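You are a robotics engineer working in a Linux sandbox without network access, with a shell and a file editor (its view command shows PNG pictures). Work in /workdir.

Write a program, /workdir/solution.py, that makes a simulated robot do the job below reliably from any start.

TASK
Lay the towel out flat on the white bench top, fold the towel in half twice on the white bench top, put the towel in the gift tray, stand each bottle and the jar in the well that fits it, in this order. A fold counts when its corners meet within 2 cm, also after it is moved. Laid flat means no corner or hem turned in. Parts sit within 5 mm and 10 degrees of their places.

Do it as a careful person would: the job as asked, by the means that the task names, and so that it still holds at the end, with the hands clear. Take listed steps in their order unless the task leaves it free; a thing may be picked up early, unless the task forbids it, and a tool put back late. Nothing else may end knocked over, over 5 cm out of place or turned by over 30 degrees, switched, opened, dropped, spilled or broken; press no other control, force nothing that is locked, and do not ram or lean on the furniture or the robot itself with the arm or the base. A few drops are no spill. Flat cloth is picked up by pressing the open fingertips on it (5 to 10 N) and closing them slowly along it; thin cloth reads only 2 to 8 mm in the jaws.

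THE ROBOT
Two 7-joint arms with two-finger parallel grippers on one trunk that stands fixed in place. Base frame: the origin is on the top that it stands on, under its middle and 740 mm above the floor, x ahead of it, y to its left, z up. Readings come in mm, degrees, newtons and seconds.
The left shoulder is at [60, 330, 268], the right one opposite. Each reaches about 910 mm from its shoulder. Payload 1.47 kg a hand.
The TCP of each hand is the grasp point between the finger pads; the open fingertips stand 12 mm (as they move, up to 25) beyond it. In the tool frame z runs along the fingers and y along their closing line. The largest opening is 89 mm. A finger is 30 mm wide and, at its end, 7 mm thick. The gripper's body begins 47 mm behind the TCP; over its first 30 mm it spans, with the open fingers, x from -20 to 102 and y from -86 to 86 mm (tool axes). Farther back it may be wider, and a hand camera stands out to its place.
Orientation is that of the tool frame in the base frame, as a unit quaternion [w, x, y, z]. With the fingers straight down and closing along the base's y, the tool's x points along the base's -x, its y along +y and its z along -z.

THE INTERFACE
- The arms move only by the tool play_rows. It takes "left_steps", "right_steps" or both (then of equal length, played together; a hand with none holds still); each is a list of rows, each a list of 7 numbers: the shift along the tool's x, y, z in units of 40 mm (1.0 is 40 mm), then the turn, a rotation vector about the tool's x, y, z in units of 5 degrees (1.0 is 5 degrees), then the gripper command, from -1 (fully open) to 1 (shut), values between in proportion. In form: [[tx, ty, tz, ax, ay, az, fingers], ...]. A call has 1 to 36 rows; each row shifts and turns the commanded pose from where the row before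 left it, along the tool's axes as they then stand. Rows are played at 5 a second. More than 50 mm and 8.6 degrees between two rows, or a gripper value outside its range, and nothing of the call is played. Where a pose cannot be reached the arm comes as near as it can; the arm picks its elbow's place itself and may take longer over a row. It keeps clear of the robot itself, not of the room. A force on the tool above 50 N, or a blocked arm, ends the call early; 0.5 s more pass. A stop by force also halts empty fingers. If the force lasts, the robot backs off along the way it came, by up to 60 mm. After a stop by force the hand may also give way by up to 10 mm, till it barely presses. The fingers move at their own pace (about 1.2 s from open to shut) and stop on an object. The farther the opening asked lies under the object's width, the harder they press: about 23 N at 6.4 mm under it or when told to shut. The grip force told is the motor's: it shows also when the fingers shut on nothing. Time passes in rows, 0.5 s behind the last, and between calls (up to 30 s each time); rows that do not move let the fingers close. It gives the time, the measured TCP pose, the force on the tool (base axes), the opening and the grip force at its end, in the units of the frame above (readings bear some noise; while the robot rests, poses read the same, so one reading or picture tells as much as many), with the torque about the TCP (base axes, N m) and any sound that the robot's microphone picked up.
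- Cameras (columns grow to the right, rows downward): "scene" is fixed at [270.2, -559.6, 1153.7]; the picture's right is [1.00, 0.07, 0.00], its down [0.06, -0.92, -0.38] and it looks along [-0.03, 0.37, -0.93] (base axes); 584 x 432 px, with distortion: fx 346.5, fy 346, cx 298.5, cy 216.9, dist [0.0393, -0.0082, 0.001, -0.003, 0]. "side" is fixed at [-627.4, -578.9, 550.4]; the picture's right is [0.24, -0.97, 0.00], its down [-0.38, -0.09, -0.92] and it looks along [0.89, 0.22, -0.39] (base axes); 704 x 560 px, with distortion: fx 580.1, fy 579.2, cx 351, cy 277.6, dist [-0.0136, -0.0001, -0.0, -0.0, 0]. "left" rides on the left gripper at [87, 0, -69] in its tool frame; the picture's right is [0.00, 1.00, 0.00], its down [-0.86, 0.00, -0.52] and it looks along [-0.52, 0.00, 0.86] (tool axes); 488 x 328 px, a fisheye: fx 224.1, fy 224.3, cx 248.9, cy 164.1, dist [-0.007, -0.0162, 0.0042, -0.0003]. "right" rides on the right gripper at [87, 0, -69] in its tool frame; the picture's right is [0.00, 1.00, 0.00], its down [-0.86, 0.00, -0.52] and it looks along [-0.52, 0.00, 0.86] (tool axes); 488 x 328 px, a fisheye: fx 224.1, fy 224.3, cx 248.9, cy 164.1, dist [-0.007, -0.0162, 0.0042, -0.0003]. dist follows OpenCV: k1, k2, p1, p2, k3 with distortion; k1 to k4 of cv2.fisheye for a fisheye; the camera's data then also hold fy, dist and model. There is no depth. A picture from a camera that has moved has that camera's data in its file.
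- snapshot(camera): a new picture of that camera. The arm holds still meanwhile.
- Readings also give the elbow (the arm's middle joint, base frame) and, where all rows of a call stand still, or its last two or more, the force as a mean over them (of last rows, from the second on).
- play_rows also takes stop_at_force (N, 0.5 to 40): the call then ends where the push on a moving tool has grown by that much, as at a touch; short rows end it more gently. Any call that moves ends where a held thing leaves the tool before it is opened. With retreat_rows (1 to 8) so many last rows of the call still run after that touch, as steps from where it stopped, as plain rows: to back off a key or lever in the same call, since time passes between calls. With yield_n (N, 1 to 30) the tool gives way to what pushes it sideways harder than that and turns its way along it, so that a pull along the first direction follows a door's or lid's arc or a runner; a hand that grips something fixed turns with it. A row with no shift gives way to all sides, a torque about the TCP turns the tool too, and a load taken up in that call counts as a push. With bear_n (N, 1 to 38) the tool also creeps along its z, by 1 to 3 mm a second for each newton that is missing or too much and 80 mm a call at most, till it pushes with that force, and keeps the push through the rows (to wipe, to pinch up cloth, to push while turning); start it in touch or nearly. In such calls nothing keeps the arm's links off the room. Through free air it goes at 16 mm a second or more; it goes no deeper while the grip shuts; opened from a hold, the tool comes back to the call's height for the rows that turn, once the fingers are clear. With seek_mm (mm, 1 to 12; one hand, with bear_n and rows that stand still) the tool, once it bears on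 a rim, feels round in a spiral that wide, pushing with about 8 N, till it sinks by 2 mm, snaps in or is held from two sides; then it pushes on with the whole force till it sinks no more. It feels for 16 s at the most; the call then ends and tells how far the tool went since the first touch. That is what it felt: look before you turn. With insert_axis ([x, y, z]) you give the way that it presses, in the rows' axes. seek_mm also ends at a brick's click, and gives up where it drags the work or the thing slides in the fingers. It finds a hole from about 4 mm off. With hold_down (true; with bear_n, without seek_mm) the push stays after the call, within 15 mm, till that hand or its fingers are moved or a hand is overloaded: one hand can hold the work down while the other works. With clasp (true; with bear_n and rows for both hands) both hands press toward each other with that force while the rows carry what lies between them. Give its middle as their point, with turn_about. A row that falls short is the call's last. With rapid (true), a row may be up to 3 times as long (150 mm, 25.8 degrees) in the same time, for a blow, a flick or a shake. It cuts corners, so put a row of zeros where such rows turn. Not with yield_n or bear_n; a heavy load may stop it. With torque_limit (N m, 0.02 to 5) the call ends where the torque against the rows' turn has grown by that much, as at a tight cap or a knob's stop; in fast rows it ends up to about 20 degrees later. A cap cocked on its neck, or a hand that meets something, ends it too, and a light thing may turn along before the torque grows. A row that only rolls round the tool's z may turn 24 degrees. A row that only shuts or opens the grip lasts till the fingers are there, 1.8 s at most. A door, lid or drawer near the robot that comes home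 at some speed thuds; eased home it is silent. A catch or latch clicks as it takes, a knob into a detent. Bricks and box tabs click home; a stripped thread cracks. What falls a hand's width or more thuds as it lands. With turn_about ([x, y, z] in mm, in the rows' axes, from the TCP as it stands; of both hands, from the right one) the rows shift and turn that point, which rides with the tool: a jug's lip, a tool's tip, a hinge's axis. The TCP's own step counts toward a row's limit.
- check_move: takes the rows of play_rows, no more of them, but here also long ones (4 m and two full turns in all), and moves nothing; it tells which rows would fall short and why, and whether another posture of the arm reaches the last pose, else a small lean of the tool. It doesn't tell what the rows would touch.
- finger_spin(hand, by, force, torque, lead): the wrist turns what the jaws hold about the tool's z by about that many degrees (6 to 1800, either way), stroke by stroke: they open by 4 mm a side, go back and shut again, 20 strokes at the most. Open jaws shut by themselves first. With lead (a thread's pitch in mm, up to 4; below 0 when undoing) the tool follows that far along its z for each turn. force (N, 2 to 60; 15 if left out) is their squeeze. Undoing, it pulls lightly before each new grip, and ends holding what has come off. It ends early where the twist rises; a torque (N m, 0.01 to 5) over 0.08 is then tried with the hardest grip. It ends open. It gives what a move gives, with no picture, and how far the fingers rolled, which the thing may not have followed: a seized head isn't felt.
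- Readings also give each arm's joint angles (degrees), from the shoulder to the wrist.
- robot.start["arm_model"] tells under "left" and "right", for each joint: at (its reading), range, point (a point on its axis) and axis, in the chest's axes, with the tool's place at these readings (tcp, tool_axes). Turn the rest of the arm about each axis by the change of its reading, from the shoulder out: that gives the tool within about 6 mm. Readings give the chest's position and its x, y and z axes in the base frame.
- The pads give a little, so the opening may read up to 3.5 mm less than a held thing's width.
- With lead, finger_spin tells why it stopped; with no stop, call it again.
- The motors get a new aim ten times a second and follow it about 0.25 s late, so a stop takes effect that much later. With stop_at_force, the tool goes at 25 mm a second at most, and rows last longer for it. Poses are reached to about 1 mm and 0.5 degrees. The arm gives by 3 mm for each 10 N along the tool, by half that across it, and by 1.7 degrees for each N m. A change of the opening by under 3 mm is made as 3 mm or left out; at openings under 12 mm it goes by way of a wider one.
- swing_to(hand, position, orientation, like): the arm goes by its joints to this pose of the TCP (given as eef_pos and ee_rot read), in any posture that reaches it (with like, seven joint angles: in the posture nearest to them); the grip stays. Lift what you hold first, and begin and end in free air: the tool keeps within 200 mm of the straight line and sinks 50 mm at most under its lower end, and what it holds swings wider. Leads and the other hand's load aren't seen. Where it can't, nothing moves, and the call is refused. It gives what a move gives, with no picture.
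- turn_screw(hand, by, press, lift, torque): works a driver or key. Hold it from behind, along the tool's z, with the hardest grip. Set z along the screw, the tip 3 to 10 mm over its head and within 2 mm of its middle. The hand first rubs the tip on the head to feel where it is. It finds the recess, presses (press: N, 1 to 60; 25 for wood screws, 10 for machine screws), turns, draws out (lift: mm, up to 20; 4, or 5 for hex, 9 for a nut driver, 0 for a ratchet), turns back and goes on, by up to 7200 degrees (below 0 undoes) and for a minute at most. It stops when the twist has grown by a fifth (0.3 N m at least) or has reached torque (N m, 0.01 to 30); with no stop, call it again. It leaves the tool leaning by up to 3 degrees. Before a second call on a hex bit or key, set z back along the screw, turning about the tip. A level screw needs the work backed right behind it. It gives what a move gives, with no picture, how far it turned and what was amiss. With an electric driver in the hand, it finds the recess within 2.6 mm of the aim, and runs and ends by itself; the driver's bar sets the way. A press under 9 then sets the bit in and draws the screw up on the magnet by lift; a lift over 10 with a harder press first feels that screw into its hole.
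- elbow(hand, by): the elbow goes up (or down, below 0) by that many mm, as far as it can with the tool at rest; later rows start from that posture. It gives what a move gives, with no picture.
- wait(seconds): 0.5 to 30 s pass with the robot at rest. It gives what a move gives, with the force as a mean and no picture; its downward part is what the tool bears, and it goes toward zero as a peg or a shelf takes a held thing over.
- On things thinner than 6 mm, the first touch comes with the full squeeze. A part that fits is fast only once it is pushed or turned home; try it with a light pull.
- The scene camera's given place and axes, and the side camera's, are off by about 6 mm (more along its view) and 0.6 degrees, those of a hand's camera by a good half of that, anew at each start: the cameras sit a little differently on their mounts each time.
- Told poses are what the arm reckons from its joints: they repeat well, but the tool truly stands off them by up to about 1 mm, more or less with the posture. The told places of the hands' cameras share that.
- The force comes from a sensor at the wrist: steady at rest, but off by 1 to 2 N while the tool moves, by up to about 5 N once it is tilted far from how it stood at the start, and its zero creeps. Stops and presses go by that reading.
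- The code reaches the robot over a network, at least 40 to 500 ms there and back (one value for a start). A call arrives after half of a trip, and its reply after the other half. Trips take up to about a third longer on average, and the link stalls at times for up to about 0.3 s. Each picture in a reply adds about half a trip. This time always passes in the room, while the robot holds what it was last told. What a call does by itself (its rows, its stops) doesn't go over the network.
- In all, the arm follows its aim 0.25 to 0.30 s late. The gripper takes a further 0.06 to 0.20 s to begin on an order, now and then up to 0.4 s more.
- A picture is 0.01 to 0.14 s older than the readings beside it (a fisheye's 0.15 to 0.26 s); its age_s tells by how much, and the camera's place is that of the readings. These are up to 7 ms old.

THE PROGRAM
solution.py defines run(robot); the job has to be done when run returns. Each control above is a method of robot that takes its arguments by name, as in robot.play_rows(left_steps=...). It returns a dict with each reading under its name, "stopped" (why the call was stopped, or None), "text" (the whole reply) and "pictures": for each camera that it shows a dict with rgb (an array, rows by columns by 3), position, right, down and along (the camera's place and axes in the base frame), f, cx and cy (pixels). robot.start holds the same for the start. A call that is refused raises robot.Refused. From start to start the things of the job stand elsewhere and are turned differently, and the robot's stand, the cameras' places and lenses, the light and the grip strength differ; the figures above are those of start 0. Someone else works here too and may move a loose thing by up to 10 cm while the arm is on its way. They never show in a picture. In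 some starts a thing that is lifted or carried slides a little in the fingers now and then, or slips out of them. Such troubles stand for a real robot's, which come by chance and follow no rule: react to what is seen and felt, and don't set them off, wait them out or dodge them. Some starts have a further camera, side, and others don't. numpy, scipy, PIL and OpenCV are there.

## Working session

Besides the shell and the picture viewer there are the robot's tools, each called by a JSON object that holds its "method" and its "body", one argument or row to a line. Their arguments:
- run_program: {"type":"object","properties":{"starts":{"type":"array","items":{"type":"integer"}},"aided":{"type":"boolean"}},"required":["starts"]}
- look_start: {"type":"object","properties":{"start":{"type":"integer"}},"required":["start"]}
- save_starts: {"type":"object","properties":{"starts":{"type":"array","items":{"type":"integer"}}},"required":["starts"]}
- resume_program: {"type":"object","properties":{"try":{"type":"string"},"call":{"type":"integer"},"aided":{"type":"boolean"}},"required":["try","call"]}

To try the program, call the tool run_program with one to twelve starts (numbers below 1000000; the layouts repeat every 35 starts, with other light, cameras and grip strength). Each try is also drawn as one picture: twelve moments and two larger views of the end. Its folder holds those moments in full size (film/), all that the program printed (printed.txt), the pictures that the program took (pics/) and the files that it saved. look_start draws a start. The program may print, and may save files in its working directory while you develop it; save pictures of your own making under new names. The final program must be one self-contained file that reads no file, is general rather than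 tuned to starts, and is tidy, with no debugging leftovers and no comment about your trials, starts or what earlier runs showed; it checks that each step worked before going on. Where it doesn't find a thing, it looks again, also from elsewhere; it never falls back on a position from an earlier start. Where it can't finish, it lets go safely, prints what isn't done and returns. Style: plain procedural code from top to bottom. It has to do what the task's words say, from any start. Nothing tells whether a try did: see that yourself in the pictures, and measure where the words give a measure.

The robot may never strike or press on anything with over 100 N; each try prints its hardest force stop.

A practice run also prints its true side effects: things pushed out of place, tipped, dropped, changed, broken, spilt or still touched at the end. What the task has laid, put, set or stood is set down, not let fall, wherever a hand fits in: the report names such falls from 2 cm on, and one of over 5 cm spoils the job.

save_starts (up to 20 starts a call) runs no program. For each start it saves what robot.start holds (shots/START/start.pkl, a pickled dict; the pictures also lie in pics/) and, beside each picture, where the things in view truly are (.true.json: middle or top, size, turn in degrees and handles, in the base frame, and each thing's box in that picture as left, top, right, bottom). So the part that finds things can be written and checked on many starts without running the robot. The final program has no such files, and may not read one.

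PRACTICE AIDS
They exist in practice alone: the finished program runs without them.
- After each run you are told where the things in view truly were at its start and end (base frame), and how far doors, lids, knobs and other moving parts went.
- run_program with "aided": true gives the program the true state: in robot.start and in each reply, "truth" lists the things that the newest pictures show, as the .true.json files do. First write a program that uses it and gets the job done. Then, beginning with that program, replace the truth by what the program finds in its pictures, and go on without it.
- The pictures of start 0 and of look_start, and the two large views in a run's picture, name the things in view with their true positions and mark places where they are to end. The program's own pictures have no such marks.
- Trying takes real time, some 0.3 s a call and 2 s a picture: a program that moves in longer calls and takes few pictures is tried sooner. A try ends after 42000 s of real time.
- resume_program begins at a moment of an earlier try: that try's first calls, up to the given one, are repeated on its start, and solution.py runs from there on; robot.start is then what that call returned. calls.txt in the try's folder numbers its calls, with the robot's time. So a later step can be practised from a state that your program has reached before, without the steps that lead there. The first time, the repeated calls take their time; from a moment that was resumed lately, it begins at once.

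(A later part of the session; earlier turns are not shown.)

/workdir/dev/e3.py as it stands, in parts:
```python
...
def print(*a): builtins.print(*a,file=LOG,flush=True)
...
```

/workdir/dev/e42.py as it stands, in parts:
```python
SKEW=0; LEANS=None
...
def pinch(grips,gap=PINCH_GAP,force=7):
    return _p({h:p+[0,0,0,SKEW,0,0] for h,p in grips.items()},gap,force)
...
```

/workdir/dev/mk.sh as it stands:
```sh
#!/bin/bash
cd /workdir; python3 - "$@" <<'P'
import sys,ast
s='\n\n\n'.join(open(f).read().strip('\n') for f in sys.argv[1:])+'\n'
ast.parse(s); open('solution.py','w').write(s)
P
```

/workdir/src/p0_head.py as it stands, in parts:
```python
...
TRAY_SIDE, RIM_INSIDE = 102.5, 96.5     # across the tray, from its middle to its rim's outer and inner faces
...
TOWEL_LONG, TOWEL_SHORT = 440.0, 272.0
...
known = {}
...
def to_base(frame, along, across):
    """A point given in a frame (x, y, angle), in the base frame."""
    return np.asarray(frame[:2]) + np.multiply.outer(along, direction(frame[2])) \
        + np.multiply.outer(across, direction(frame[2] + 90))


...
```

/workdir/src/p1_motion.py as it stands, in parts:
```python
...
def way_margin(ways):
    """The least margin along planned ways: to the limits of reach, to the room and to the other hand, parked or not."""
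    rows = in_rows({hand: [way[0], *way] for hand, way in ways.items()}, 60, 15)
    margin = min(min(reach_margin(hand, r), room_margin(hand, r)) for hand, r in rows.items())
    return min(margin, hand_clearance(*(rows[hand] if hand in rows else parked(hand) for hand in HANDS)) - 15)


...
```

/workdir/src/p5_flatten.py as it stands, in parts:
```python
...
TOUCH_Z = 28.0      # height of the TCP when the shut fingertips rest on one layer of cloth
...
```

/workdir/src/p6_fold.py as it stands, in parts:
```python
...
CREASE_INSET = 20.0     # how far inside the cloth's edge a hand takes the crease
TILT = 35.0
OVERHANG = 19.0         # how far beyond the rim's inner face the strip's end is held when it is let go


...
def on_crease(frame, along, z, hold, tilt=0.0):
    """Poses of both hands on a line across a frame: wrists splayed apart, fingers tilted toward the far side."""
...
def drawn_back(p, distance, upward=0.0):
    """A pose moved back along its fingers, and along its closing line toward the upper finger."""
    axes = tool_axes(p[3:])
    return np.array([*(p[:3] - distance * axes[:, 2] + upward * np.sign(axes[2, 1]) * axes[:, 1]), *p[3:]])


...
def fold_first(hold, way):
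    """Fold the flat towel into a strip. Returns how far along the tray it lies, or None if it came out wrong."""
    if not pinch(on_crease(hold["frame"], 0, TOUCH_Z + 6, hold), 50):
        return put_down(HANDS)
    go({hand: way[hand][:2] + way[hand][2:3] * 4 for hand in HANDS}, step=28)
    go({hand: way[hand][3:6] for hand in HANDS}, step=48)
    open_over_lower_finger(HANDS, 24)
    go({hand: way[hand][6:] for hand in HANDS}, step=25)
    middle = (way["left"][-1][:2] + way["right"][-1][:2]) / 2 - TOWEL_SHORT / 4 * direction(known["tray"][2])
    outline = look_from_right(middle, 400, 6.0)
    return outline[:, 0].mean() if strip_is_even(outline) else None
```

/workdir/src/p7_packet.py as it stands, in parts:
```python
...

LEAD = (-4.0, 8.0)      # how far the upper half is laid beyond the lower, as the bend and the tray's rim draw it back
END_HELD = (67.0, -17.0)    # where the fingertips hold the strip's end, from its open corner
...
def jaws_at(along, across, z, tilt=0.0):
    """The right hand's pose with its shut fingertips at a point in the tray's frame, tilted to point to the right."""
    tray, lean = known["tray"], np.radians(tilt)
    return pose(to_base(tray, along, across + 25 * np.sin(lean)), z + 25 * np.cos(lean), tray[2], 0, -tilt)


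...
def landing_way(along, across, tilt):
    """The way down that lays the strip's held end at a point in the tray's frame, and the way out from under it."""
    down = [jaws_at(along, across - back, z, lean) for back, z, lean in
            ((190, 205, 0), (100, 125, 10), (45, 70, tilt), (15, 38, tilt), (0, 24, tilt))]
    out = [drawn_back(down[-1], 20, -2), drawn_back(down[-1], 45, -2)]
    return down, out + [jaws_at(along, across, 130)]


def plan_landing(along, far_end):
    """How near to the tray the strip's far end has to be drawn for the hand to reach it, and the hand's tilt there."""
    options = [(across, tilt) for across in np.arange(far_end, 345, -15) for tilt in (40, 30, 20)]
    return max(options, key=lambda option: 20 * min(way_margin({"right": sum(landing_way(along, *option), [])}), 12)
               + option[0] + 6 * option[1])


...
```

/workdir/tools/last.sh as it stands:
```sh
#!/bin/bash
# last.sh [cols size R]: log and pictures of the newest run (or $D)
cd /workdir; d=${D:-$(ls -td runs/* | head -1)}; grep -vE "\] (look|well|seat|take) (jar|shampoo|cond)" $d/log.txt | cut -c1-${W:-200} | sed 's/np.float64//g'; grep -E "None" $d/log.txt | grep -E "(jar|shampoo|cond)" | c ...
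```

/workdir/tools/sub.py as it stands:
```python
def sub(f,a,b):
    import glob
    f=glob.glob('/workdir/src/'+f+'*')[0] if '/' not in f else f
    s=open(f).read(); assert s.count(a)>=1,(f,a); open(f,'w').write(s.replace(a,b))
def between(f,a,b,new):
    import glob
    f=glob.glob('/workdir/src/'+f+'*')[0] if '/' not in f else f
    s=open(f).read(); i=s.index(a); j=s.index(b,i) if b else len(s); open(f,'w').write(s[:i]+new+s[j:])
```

```bash
cd /workdir && cat dev/hooks.py dev/f0.py; echo; echo ------; cat tools/sweep.py
```

```text
# ---- practice-only logging
import pickle, builtins, time as _time
np.set_printoptions(suppress=True,linewidth=220,precision=1)
LOG=open('log.txt','w'); OBS=[]; T0=_time.time(); JL=open('joints.txt','w')
def log(*a): builtins.print(*a,file=LOG,flush=True)
def truth(name,r=None):
    for t in (r or known['last']).get('truth',[]):
        if t['name']==name: return t
def brief(h): return '%s %s gap %.1f/%.0fN F%s'%(h[0],np.round(pose_of(h)[:4]).astype(int).tolist(),gap_of(h),known['reading'][h+'_finger_force'],np.round(force_on(h)).astype(int).tolist())
def now(): return '[c%d %.0fs]'%(known.get('calls',0),known['reading']['time'])
class Counted:
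    def __init__(s,r): s.r=r; s.start=r.start; s.Refused=r.Refused
    def __getattr__(s,n):
        f=getattr(s.r,n)
        def g(**k):
            known['calls']=known.get('calls',0)+1; out=f(**k); known['last']=out if n not in ('swing_to','elbow') else known.get('last',out)
            if 'right_joint angles' in out: builtins.print(known['calls'],n[:5],'%.0fs'%out['time'],'real %.0f'%(_time.time()-T0),*[(h[0],np.int32(out[h+'_eef_pos']).tolist(),np.int32(out[h+'_joint angles']).tolist()) for h in HANDS],'wall',[int(min(999,wall_distance(out[h+'_elbow']))) for h in HANDS],file=JL,flush=True)
            if out.get('stopped') and 'as much as was asked' not in out['stopped']: log('   STOP',now(),out['stopped'][:150])
            if 'short' in out['text'] and n!='check_move': log('   SHORT',now(),[l for l in out['text'].split('\n') if 'short' in l][0][:200])
            return out
        return g
def record(cam,name,tag,**more):
    OBS.append(dict(cam=cam,truth=truth('towel'),all=known['last'].get('truth'),tag=tag,name=name,call=known.get('calls',0),poses={h:pose_of(h) for h in HANDS},**more))
    with open('obs.pkl','ab') as f: pickle.dump(OBS[-1],f)
def tw():
    t=truth('towel'); return t and (np.int32(t['own_corners']).tolist(),t['lies_open'],t['top_z'])
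def wrap_fn(name,after):
    if name not in globals(): return
    f=globals()[name]
    def g(*a,**k):
        out=f(*a,**k); after(out,*a,**k); return out
    globals()[name]=g
def _look(out,*a,**k):
    record(out['picture'],'hand','top',centre=out['centre'])
    log(now(),'#%d look'%(len(OBS)-1),'area %.2f'%(out['area']/TOWEL_LONG/TOWEL_SHORT),out['whole'],tw())
wrap_fn('look_at_towel',_look)
def _pinch(out,grips,*a,**k):
    log(now(),' pinch',out,*[brief(h) for h in grips])
    with open('grips.pkl','ab') as f: pickle.dump((len(OBS)-1,grips),f)
wrap_fn('pinch',_pinch)
wrap_fn('pull_taut',lambda out,*a,**k: log(now(),' span %.0f'%out,*[brief(h) for h in HANDS]))
def _lg(hands,*a,**k):
    log(now(),' let_go',*[brief(h) for h in hands]); return _let_go(hands,*a,**k)
_let_go=let_go; let_go=_lg
def shot(c,tag):
    cam=picture(c); record(cam,c,tag); log(now(),'#%d'%(len(OBS)-1),tag,tw()); return cam
def begin_aided(robot):
    robot=Counted(robot); r=robot.start
    known.update(robot=robot,reading=r,last=r,gap={h:(r[h+'_finger_gap'] if r[h+'_finger_gap']>15 else 0) for h in HANDS},places={},mount={})
    b=truth('white bench top'); known['bench']=np.array([*b['top'][:2],b['yaw']+90])
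    known['tray']=np.array([*to_base(known['bench'],40,-350),b['yaw']+90])
def begin_plain(robot):
    robot=Counted(robot); r=robot.start
    known.update(robot=robot,reading=r,last=r,gap={h:(r[h+'_finger_gap'] if r[h+'_finger_gap']>15 else 0) for h in HANDS},places={},mount={},containers={})
TN={"shampoo bottle":'small shampoo bottle',"conditioner bottle":'round conditioner bottle',"jar":'small mask jar'}
def tpos(name):
    t=truth(TN.get(name,name)); return t and (t['centre'],t['yaw'],t['tilt'])
def f1(v): return None if v is None else np.round(np.asarray(v,float),1).tolist()
wrap_fn('look_at_tray',lambda out,*a,**k: log(now(),'tray',f1(known['tray']),tpos('gift tray')))
wrap_fn('calibrate_right_camera',lambda out,*a,**k: log(now(),'mount',np.round(known['mount']['right'],2).tolist(),f1(out[:,:2])))
wrap_fn('look_at_container',lambda out,name,*a,**k: (record(lastpic(),'right','cont',what=name),log(now(),'look',name,out and (f1(out['frame']),out['floor'],out['lying']),tpos(name))))
wrap_fn('take_container',lambda out,name,*a,**k: log(now(),'take',name,out and (f1(out['grip']),f1(out['width']),out['seat'],'m',f1(out['margin']),'ahead',f1(out['ahead'])),brief('right')))
wrap_fn('seat_container',lambda out,name,*a,**k: log(now(),'seat',name,brief('right')))
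wrap_fn('set_aside',lambda out,name,plan: log(now(),'ASIDE',name,f1(plan['spare']),tpos(name)))
wrap_fn('draw_from_tray',lambda out,name: log(now(),'DRAW',name,tpos(name)))
wrap_fn('look_at_well',lambda out,name,*a,**k: log(now(),'well',name,f1(out),f1(well_of(name)),tpos(name)))
wrap_fn('reachable',lambda out,*a,**k: out or log(now(),'NOT reachable',known['last']['text'][:300].replace('\n',' ')))
_set_fingers=set_fingers
def set_fingers(gaps,rows=3):
    if known.get('verbose'): log(now(),'  fingers',*[brief(h) for h in gaps],'z %.1f'%pose_of('right')[2])
    return _set_fingers(gaps,rows)
def guarded(f):
    try: f()
    except Exception:
        import traceback; log(now(),traceback.format_exc()[-900:])
def tcorners():
    t=truth('towel')
    if not t: return None
    c=np.array(t['own_corners']); al,ac=to_frame(known['tray'],c); return np.round(np.column_stack([al,ac,c[:,2]])).astype(int).tolist()
def tspread():
    t=truth('towel')
    if not t: return None
    c=np.array(t['own_corners'])[:,:2]; return round(np.linalg.norm(c[:,None]-c,axis=-1).max())
def _even(out,o):
    if len(o):
        w=[np.ptp(o[abs(o[:,1]-s)<3,0]) for s in o[:,1].max()-np.arange(20,300,20) if (abs(o[:,1]-s)<3).any()]
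        log(now(),'strip',out,'len %.0f w %.0f..%.0f'%(np.ptp(o[:,1]),min(w),max(w)),tcorners())
wrap_fn('strip_is_even',_even)
wrap_fn('look_from_right',lambda out,point,*a: record(lastpic(),'hand','top',centre=np.array(point)))
wrap_fn('plan_first_fold',lambda out,*a: log(now(),'plan1',out and (f1(out[0]['frame']),f1(list(out[0]['yaws'].values())),out[0]['splay'],f1(to_frame(known['tray'],out[1]['right'][-1]))),tcorners()))
wrap_fn('end_on_rim',lambda out,*a: log(now(),'end',f1(out),f1(known['tray']),tcorners()))
wrap_fn('press_and_slide',lambda out,a,*r: log(now(),' slide',f1(a[-1]-a[0]),tcorners(),tspread()))
wrap_fn('take_end',lambda out,*a: log(now(),'take_end',out,brief('right'),tcorners()))
wrap_fn('plan_landing',lambda out,*a: log(now(),'landing',f1(out)))
wrap_fn('fold_second',lambda out,*a: log(now(),'FOLD2',tcorners(),tspread()))
wrap_fn('gather',lambda out,*a: log(now(),'gather',out,brief('right'),tcorners(),tspread()))
wrap_fn('draw_into_tray',lambda out,*a: log(now(),'CARRY',out,tcorners(),tspread()))
def _packet(out,point,toward,z,*a):
    pic=lastpic(); record(pic,'hand','top',centre=np.array(point)); t=towel_in(pic,point,330,z); tt=truth('towel')
    if t: r=cv2.minAreaRect(t['outline'].astype(np.float32)); log(now(),'packet',out is not None,f1(to_frame(known['tray'],t['centre'])),f1(sorted(r[1])),'fill %.2f'%(t['area']/np.prod(r[1])),None if out is None else f1(out[2]),'true',tt and f1(to_frame(known['tray'],np.array(tt['centre']))),tspread())
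wrap_fn('look_at_packet',_packet)
def lastpic(): return known['pic']
wrap_fn('picture',lambda out,*a: known.update(pic=out))
wrap_fn('survey',lambda out: open('known.txt','w').write(repr(dict(tray=known['tray'].tolist(),bench=known['bench'].tolist(),mount=known['mount']['right'].tolist(),wells={k:[float(x) for x in v] for k,v in known['wells'].items()}))))
wrap_fn('tray_unmoved',lambda out,pic: out or log(now(),'TRAY MOVED?'))
def restore(robot,K):
    begin_plain(robot); known.update(tray=np.array(K['tray']),bench=np.array(K['bench']),mount={'right':np.array(K['mount'])},wells=K['wells']); open('known.txt','w').write(repr(K))
def _stag(out,pic,packet,z):
    record(lastpic(),'right','corner',packet=packet,z=z,tray=known['tray']); log(now(),'#%d stagger'%(len(OBS)-1),f1(out),prel(packet))
def prel(packet):
    t=truth('towel')
    if not t: return None
    c=np.array(t['own_corners']); c=c[np.argsort(c[:,2])]; a,b=to_frame(packet,c); return [[round(a[k]-a[0]),round(b[k]-b[0]),round(c[k,2])] for k in range(4)],tspread()
wrap_fn('stagger_in',_stag)
wrap_fn('pack_towel',lambda out: log(now(),'PACK',out,tspread()))
wrap_fn('fetch',lambda out,*a: log(now(),'fetch'))
wrap_fn('clear_hands',lambda out: log(now(),'clear_hands'))
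_see=see_through
def see_through(step,tries):
    def logged():
        try: return step()
        except Exception:
            import traceback; log(now(),traceback.format_exc()[-700:]); raise
    return _see(logged,min(tries,known.get('tries',TRIES)))
TRIES=1
_run=run
def run(robot):
    robot=Counted(robot)
    guarded(lambda: _run(robot))
wrap_fn('unwind',lambda out,h: abs(known['reading'][h+'_joint angles'][2])>=30 and log(now(),'STILL WOUND',h,known['reading'][h+'_joint angles']))

wrap_fn('landing_way',lambda out,*a: sys._getframe(2).f_code.co_name=='fold_second' and (record(lastpic(),'hand','top',centre=to_base(known['tray'],a[0],a[1]-60)),log(now(),'aim',f1(a),tcorners())))
import sys
def mism():
    c=np.array(truth('towel')['own_corners']); return [round(np.linalg.norm((c[i]-c[j])[:2])) for i,j in ((0,1),(2,3),(0,3),(1,2),(0,2),(1,3))]
def offs(F):
    c=np.array(truth('towel')['own_corners']); al,ac=to_frame(F,c); return np.round(np.column_stack([al,ac,c[:,2]])).astype(int).tolist()
def _old_fold2h(t,axis,depth,gap,after,opening):
    F,w=middle_line(t['outline'],axis); t0=_time.process_time(); hold,way,T=plan_fold(F,depth,w,after); log(F,w,hold,T,'cpu %.1f'%(_time.process_time()-t0))
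    pinch(on_crease(hold['frame'],0,34,hold),gap); log(tw())
    go({h:way[h][:1]+way[h][1:2]*5 for h in HANDS},step=25); shot('left','h'); log(offs(T))
    pass
    go({h:way[h][2:5] for h in HANDS},step=48); shot('left','h'); log(offs(T),*[brief(h) for h in HANDS])
    open_over_lower_finger(HANDS,opening); shot('left','h')
    go({h:way[h][5:] for h in HANDS},step=25); log(now(),offs(T),mism())
    return T
def jaw_pose(hand,point,z,inward,tilt,side,gap=0.,finger=0):
    p=pose(point,z,unwound(hand,point,inward+90*side),0,-tilt*side)
    length=25.3-55+np.sqrt(55**2-(gap/2-8.5)**2); t=np.radians(tilt); d=direction(inward)
    p[:3]-=length*np.array([*(d*np.sin(t)),-np.cos(t)])+finger*gap/2*np.array([*(d*np.cos(t)),np.sin(t)])
    return p
def raw(ways,gaps=None,**o):
    global hand_clearance
    keep=hand_clearance; hand_clearance=lambda a,b: 99
    try: return (play if o.pop("rows",0) else move)(ways,gaps,**o)
    finally: hand_clearance=keep
def edge_at(outline,point,way):
    """the outline's farthest point along way, near the line through point"""
    d=outline-point; near=abs(d@direction(way+90))<12
    return point+direction(way)*(d[near]@direction(way)).max()
def chk(hand,poses,gap=40):
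    rows=in_rows({hand:[pose_of(hand),*poses]},400,40)[hand]
    r=known['robot'].check_move(**{hand+'_steps':as_steps(hand,rows,np.full(len(rows),gap))})
    log('  check',hand,r['every row is in reach'],'' if r['every row is in reach'] else r['text'][:400].replace('\n',' '))
    return r['every row is in reach']
def fold_to(t,T,trail=-1,inset=20):
    F,w=middle_line(t['outline'],long_axis(t['outline'])+90)
    hold=crease_holds(F,w-2*inset)[0]; way=folding_way(hold,T,272,trail); log(F,w,hold,'margin %.0f'%way_margin(way))
    pinch(on_crease(hold['frame'],0,34,hold),50)
    go({h:way[h][:1]+way[h][1:2]*5 for h in HANDS},step=25)
    go({h:way[h][2:5] for h in HANDS},step=48); log(offs(T),*[brief(h) for h in HANDS])
    open_over_lower_finger(HANDS,24)
    go({h:way[h][5:] for h in HANDS},step=25); log(now(),offs(T),mism())
def spread():
    c=np.array(truth('towel')['own_corners'])[:,:2]; return round(np.linalg.norm(c[:,None]-c,axis=-1).max())
def rect(t):
    (x,y),(w,h),a=cv2.minAreaRect(t['outline'].astype(np.float32)); return np.array([x,y,max(w,h),min(w,h),wrap(2*(a if w>h else a+90))/2])
def top(c,z=330):
    hand,pic=look_down(np.array(c,float),z,(0,),['right']); record(pic,'hand','top',centre=np.array(c,float)); t=towel_in(pic,np.array(c,float),z=18.); log(now(),'top',rect(t),offs(np.zeros(3)),spread()); return t

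------
import glob,time,numpy as np
exec('\n'.join(open(f).read() for f in sorted(glob.glob('src/p*.py'))))
np.set_printoptions(suppress=True,precision=0)
for tray in [(360,-600,0),(360,-400,0),(360,-300,0),(360,-250,0),(360,-200,0),(360,-150,0),(310,-550,0),(260,-500,0),(607,-382,45),(537,-311,45)]:
    known.clear(); known.update(places={},tray=np.array(tray,float)); known['bench']=np.array([*to_base(tray,-40,350),tray[2]])
    t0=time.time(); f=place_for(TOWEL_LONG,TOWEL_SHORT)
    o=resampled(outline_of(f,440,272)[[0,1,3,2]]); p=plan_first_fold(o)
    print(tray,'place',f,place_for(272.,440.),place_for(540,200),'park',parked('left')[[0,1,3]],parked('right')[[0,1,3]])
    if p is None: print('   NO FOLD'); continue
    along=to_frame(known['tray'],p[1]['right'][-1])[0]-68
    far,tilt=plan_landing(along,RIM_INSIDE+TOWEL_LONG-30)
    m_land=way_margin({'right':sum(landing_way(along,far,tilt),[])})
    m_take=way_margin({"right":[jaws_at(along,TRAY_SIDE+1,z) for z in (29,130)]})
    pk=in_tray(along,far-110,90); pt=to_base(pk,GATHER_INSET-110,GATHER_INSET-70); g=pose(pt,36,unwound('right',pt,pk[2]-135)); goal=to_base(known['tray'],-48,-30)
    m_drag=way_margin({'right':[g,pose(goal,46,unwound('right',goal,heading(goal-pt)+20))]})
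    print('   along %.0f splay %d m_fold %.0f far %.0f tilt %d m_land %.0f m_take %.0f m_drag %.0f'%(along,p[0]['splay'],way_margin(p[1]),far,tilt,m_land,m_take,m_drag),'%.1fs'%(time.time()-t0))
```

```bash
cd /workdir
python3 - <<'E'
exec(open('tools/sub.py').read())
sub('p6',"TILT = 35.0\n","TILT = 35.0\nSKEW = 8.0              # the turn of the jaws at the pinch, which keeps the far right corner from arching\n")
sub('p6','''    if not pinch(on_crease(hold["frame"], 0, TOUCH_Z + 6, hold), 50):''','''    grips = on_crease(hold["frame"], 0, TOUCH_Z + 6, hold)
    if not pinch({hand: grip + [0, 0, 0, SKEW, 0, 0] for hand, grip in grips.items()}, 50):''')
sub('p7','''    down = [jaws_at(along, across - back, z, lean) for back, z, lean in
            ((190, 205, 0), (100, 125, 10), (45, 70, tilt), (15, 38, tilt), (0, 24, tilt))]''','''    down = [jaws_at(along, across - back, z, part * tilt) for back, z, part in
            ((190, 205, 1.75), (100, 125, 1.5), (45, 70, 1.25), (15, 38, 1), (0, 24, 1))]''')
sub('p7',"LEAD = (-4.0, 8.0) ","LEAD = (-2.0, 8.0) ")
E
python3 tools/sweep.py; D=runs/098_start56 tools/last.sh; ls runs | tail -5
```

```text
(360, -600, 0) place [440.   0.   0.] [420.   0.   0.] [420.   0.   0.] park [265. 535.   0.] [ 265. -535.    0.]
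   along -30 splay 0 m_fold 55 far 506 tilt 40 m_land 105 m_take 105 m_drag 105 0.6s
(360, -400, 0) place [440.   0.   0.] [420.   0.   0.] [420.  40.   0.] park [265. 535.   0.] [ 265. -535.    0.]
   along -30 splay 0 m_fold 32 far 492 tilt 40 m_land 23 m_take 105 m_drag 105 0.5s
(360, -300, 0) place [460. 100.   0.] [420.   0.   0.] [420. 140.   0.] park [265. 535.   0.] [ 265. -535.    0.]
   along -30 splay 0 m_fold 79 far 402 tilt 40 m_land 13 m_take 105 m_drag 105 0.5s
(360, -250, 0) place [460. 140.   0.] [440.  20.   0.] [400. 200.   0.] park [265. 535.   0.] [ 265. -535.    0.]
   along -30 splay 0 m_fold 53 far 402 tilt 30 m_land 13 m_take 105 m_drag 105 0.6s
(360, -200, 0) place [440. 200.   0.] [460.  60.   0.] [400. 240.   0.] park [265. 535.   0.] [ 265. -535.    0.]
   along -30 splay 0 m_fold 33 far 402 tilt 20 m_land 16 m_take 105 m_drag 105 0.5s
(360, -150, 0) place [440. 240.   0.] [460. 100.   0.] [400. 300.   0.] park [265. 535.   0.] [ 304. -419.   20.]
   along -30 splay 0 m_fold 31 far 356 tilt 20 m_land 12 m_take 105 m_drag 105 0.5s
(310, -550, 0) place [440.   0.   0.] [400.   0.   0.] [420.   0.   0.] park [265. 535.   0.] [ 265. -535.    0.]
   along -30 splay 0 m_fold 41 far 506 tilt 40 m_land 101 m_take 105 m_drag 68 0.5s
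(260, -500, 0) place [420.   0.   0.] [360.   0.   0.] [420.   0.   0.] park [265. 535.   0.] [ 265. -535.    0.]
   along 45 splay 0 m_fold 26 far 506 tilt 40 m_land 96 m_take 105 m_drag -1 0.5s
(607, -382, 45) place [440. -40.  45.] [400. -60.  45.] [420.   0.  45.] park [275. 330. -75.] [ 265. -535.    0.]
   along -30 splay 0 m_fold 54 far 432 tilt 40 m_land 12 m_take 105 m_drag 105 0.4s
(537, -311, 45) place [400.  60.  45.] [400. -60.  45.] [360.  20.  45.] park [275. 330. -75.] [ 265. -535.    0.]
   along 45 splay 0 m_fold 20 far 402 tilt 40 m_land 21 m_take 105 m_drag 105 0.4s
[c3 185s] #0 look area 0.98 True ([[279, -236, 3], [550, -218, 3], [536, 204, 14], [268, 200, 3]], 0.99, 14.0)
[c3 185s] plan1 ([410.7, -10.4, 1.8], [90.0, -90.0], 0, [113.0, 97.5]) [[19, 263, 3], [290, 281, 3], [276, 703, 14], [8, 699, 3]]
[c5 191s] plan1 ([410.7, -10.4, 1.8], [90.0, -90.0], 0, [113.0, 97.5]) [[19, 263, 3], [290, 281, 3], [276, 703, 14], [8, 699, 3]]
[c10 214s]  pinch True l [405, 182, 50, 100] gap 6.1/6N F[0, 0, 0] r [416, -203, 51, -80] gap 6.3/4N F[0, 0, 0]
held [[-32, 81, 33], [-22, 75, 32], [-25, 499, 3], [-25, 502, 9]]
open [[-32, 81, 33], [-22, 75, 31], [-25, 499, 3], [-25, 502, 9]]
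[c22 235s] strip True len 453 w 135..140 [[-32, 81, 33], [-22, 75, 32], [-25, 499, 3], [-25, 502, 9]]
[c28 248s]  slide [-0.0, 10.0, 0.0] [[-28, 94, 42], [-19, 90, 42], [-25, 499, 3], [-25, 503, 9]] 413
[c32 253s] end 43.2 [260.1, -499.4, 0.0] [[-28, 94, 42], [-19, 90, 42], [-25, 499, 3], [-25, 503, 9]]
[c35 272s] take_end True r [304, -396, 55, 0] gap 7.1/6N F[0, 1, 0] [[-29, 96, 47], [-20, 93, 44], [-25, 499, 3], [-25, 503, 9]]
[c35 272s] landing [506.5, 40.0]
held [[-36, 507, 29], [-29, 498, 29], [-26, 502, 3], [-26, 506, 9]]
open [[-36, 508, 26], [-29, 499, 27], [-26, 502, 3], [-26, 505, 9]]
[c44 289s] FOLD2 [[-37, 510, 16], [-31, 499, 21], [-26, 502, 3], [-26, 505, 9]] 14
[c47 293s] packet True [35.0, 404.9] [145.0, 225.3] fill 0.93 90.9 true [33.2, 403.4] 14
[c49 296s] #5 stagger 9.2 ([[0, 0, 3], [3, 0, 9], [8, 11, 16], [-3, 5, 21]], 14)
min wall 409 409
094_start61
095_start56
096_start56
097_start56
098_start56
```

```bash
cd /workdir && cat > /tmp/sw.py <<'E'
import glob,time,numpy as np
exec('\n'.join(open(f).read() for f in sorted(glob.glob('src/p*.py'))))
np.set_printoptions(suppress=True,precision=0)
for tray,along in [((360,-600,0),-30),((360,-400,0),-30),((360,-300,0),-30),((360,-250,0),-30),((360,-200,0),-30),((360,-150,0),-30),((310,-550,0),-30),((260,-500,0),45),((607,-382,45),-30),((537,-311,45),45)]:
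    known.clear(); known.update(places={},tray=np.array(tray,float)); known['bench']=np.array([*to_base(tray,-40,350),tray[2]])
    out=[]
    for f in (lambda t:(0,10,t,t,t),lambda t:(1.75*t,1.5*t,1.25*t,t,t),lambda t:(t+30,t+20,t+10,t,t),lambda t:(70,(70+t)/2+5,t+10,t,t)):
        def landing_way(along, across, tilt):
            down = [jaws_at(along, across - back, z, lean) for (back, z), lean in zip(((190, 205), (100, 125), (45, 70), (15, 38), (0, 24)),f(tilt))]
            out = [drawn_back(down[-1], 20, -2), drawn_back(down[-1], 45, -2)]
            return down, out + [jaws_at(along, across, 130)]
        far,tilt=plan_landing(along,RIM_INSIDE+TOWEL_LONG-30)
        out.append((int(far),tilt,int(way_margin({'right':sum(landing_way(along,far,tilt),[])}))))
    print(tray,out)
E
python3 /tmp/sw.py
```

```text
(360, -600, 0) [(506, 40, 105), (506, 40, 105), (506, 40, 105), (506, 40, 105)]
(360, -400, 0) [(491, 40, 22), (491, 40, 22), (491, 40, 22), (491, 40, 22)]
(360, -300, 0) [(401, 40, 13), (401, 40, 13), (401, 40, 13), (401, 40, 13)]
(360, -250, 0) [(401, 30, 13), (401, 30, 13), (401, 30, 13), (401, 30, 13)]
(360, -200, 0) [(401, 20, 16), (401, 20, 16), (401, 20, 16), (386, 20, 13)]
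(360, -150, 0) [(356, 20, 11), (356, 20, 11), (356, 20, 11), (356, 20, -5)]
(310, -550, 0) [(506, 40, 100), (506, 40, 100), (506, 40, 100), (506, 40, 100)]
(260, -500, 0) [(506, 40, 95), (506, 40, 95), (506, 40, 95), (506, 40, 95)]
(607, -382, 45) [(431, 40, 12), (431, 40, 12), (431, 40, 12), (431, 40, 12)]
(537, -311, 45) [(401, 40, 21), (401, 40, 21), (401, 40, 21), (401, 40, 21)]
```

```bash
cd /workdir && python3 - <<'E'
exec(open('tools/sub.py').read())
sub('p7','''    down = [jaws_at(along, across - back, z, part * tilt) for back, z, part in
            ((190, 205, 1.75), (100, 125, 1.5), (45, 70, 1.25), (15, 38, 1), (0, 24, 1))]''','''    down = [jaws_at(along, across - back, z, tilt + more) for back, z, more in
            ((190, 205, 30), (100, 125, 20), (45, 70, 10), (15, 38, 0), (0, 24, 0))]''')
E
dev/mk.sh src/p*.py
```

```text
(no output)
```

{"method": "run_program", "body": {
  "starts": [62]
}}

```text
start 62: the program ran to its end; ended at 1118 s after 466 calls; force stops 0; side effects: none; picture: runs/099_start62/film.png
truly, at the start (base frame, mm): towel middle [295.0, -22.0, 19.0], its own corners [[291.0, -91.0, 3.0], [386.0, -9.0, 3.0], [184.0, 122.0, 3.0], [232.0, -136.0, 14.0]], 36% lying open; white bench top top [320.0, -250.0, 0.0], turned -90.0 degrees; tray top [328.0, -600.0, 5.0], turned -90.0 degrees; round conditioner bottle middle [305.0, -801.0, 44.0], turned -13.0 degrees; small shampoo bottle middle [417.0, -817.0, 51.0], turned -90.0 degrees; small mask jar middle [84.0, -781.0, 23.0], turned -1.0 degrees
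truly, at the end (base frame, mm): towel middle [332.0, -599.0, 16.0], its own corners [[424.0, -539.0, 27.0], [432.0, -532.0, 23.0], [431.0, -532.0, 14.0], [433.0, -529.0, 8.0]], 26% lying open; white bench top top [320.0, -250.0, 0.0], turned -90.0 degrees; tray top [328.0, -601.0, 5.0], turned -90.0 degrees; round conditioner bottle middle [500.0, -534.0, 49.0], turned -44.0 degrees; small shampoo bottle middle [500.0, -594.0, 56.0], turned -90.0 degrees; small mask jar middle [500.0, -664.0, 28.0], turned -1.0 degrees; gift tray middle [360.0, -601.0, 13.0], turned -90.0 degrees
```

```bash
cd /workdir; ls runs/099_start62; cat runs/099_start62/printed.txt; ls runs/099_start62/pics | wc -l; head -5 runs/099_start62/calls.txt | cut -c1-300; cat tools/calls.py
```

```text
calls.txt
film
film.png
pics
printed.txt
solution.py
134
1 0.1 s snapshot
2 6.2 s play_rows
3 6.3 s snapshot
4 12.4 s play_rows
5 12.5 s snapshot
import pickle,sys,numpy as np
from PIL import Image,ImageDraw
d=sys.argv[1]; calls=[int(c) for c in sys.argv[2:]]
O=[]; f=open(d+'/obs.pkl','rb')
while True:
    try: O.append(pickle.load(f))
    except EOFError: break
ims=[]
for o in O:
    if o['call'] in calls:
        im=Image.fromarray(o['cam']['rgb']); ImageDraw.Draw(im).text((2,2),str(o['call']),fill='yellow'); ims.append(im)
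W=Image.new('RGB',(488*min(3,len(ims)),328*((len(ims)+2)//3)))
for k,im in enumerate(ims): W.paste(im,(488*(k%3),328*(k//3)))
W.save('view/a.png')
```

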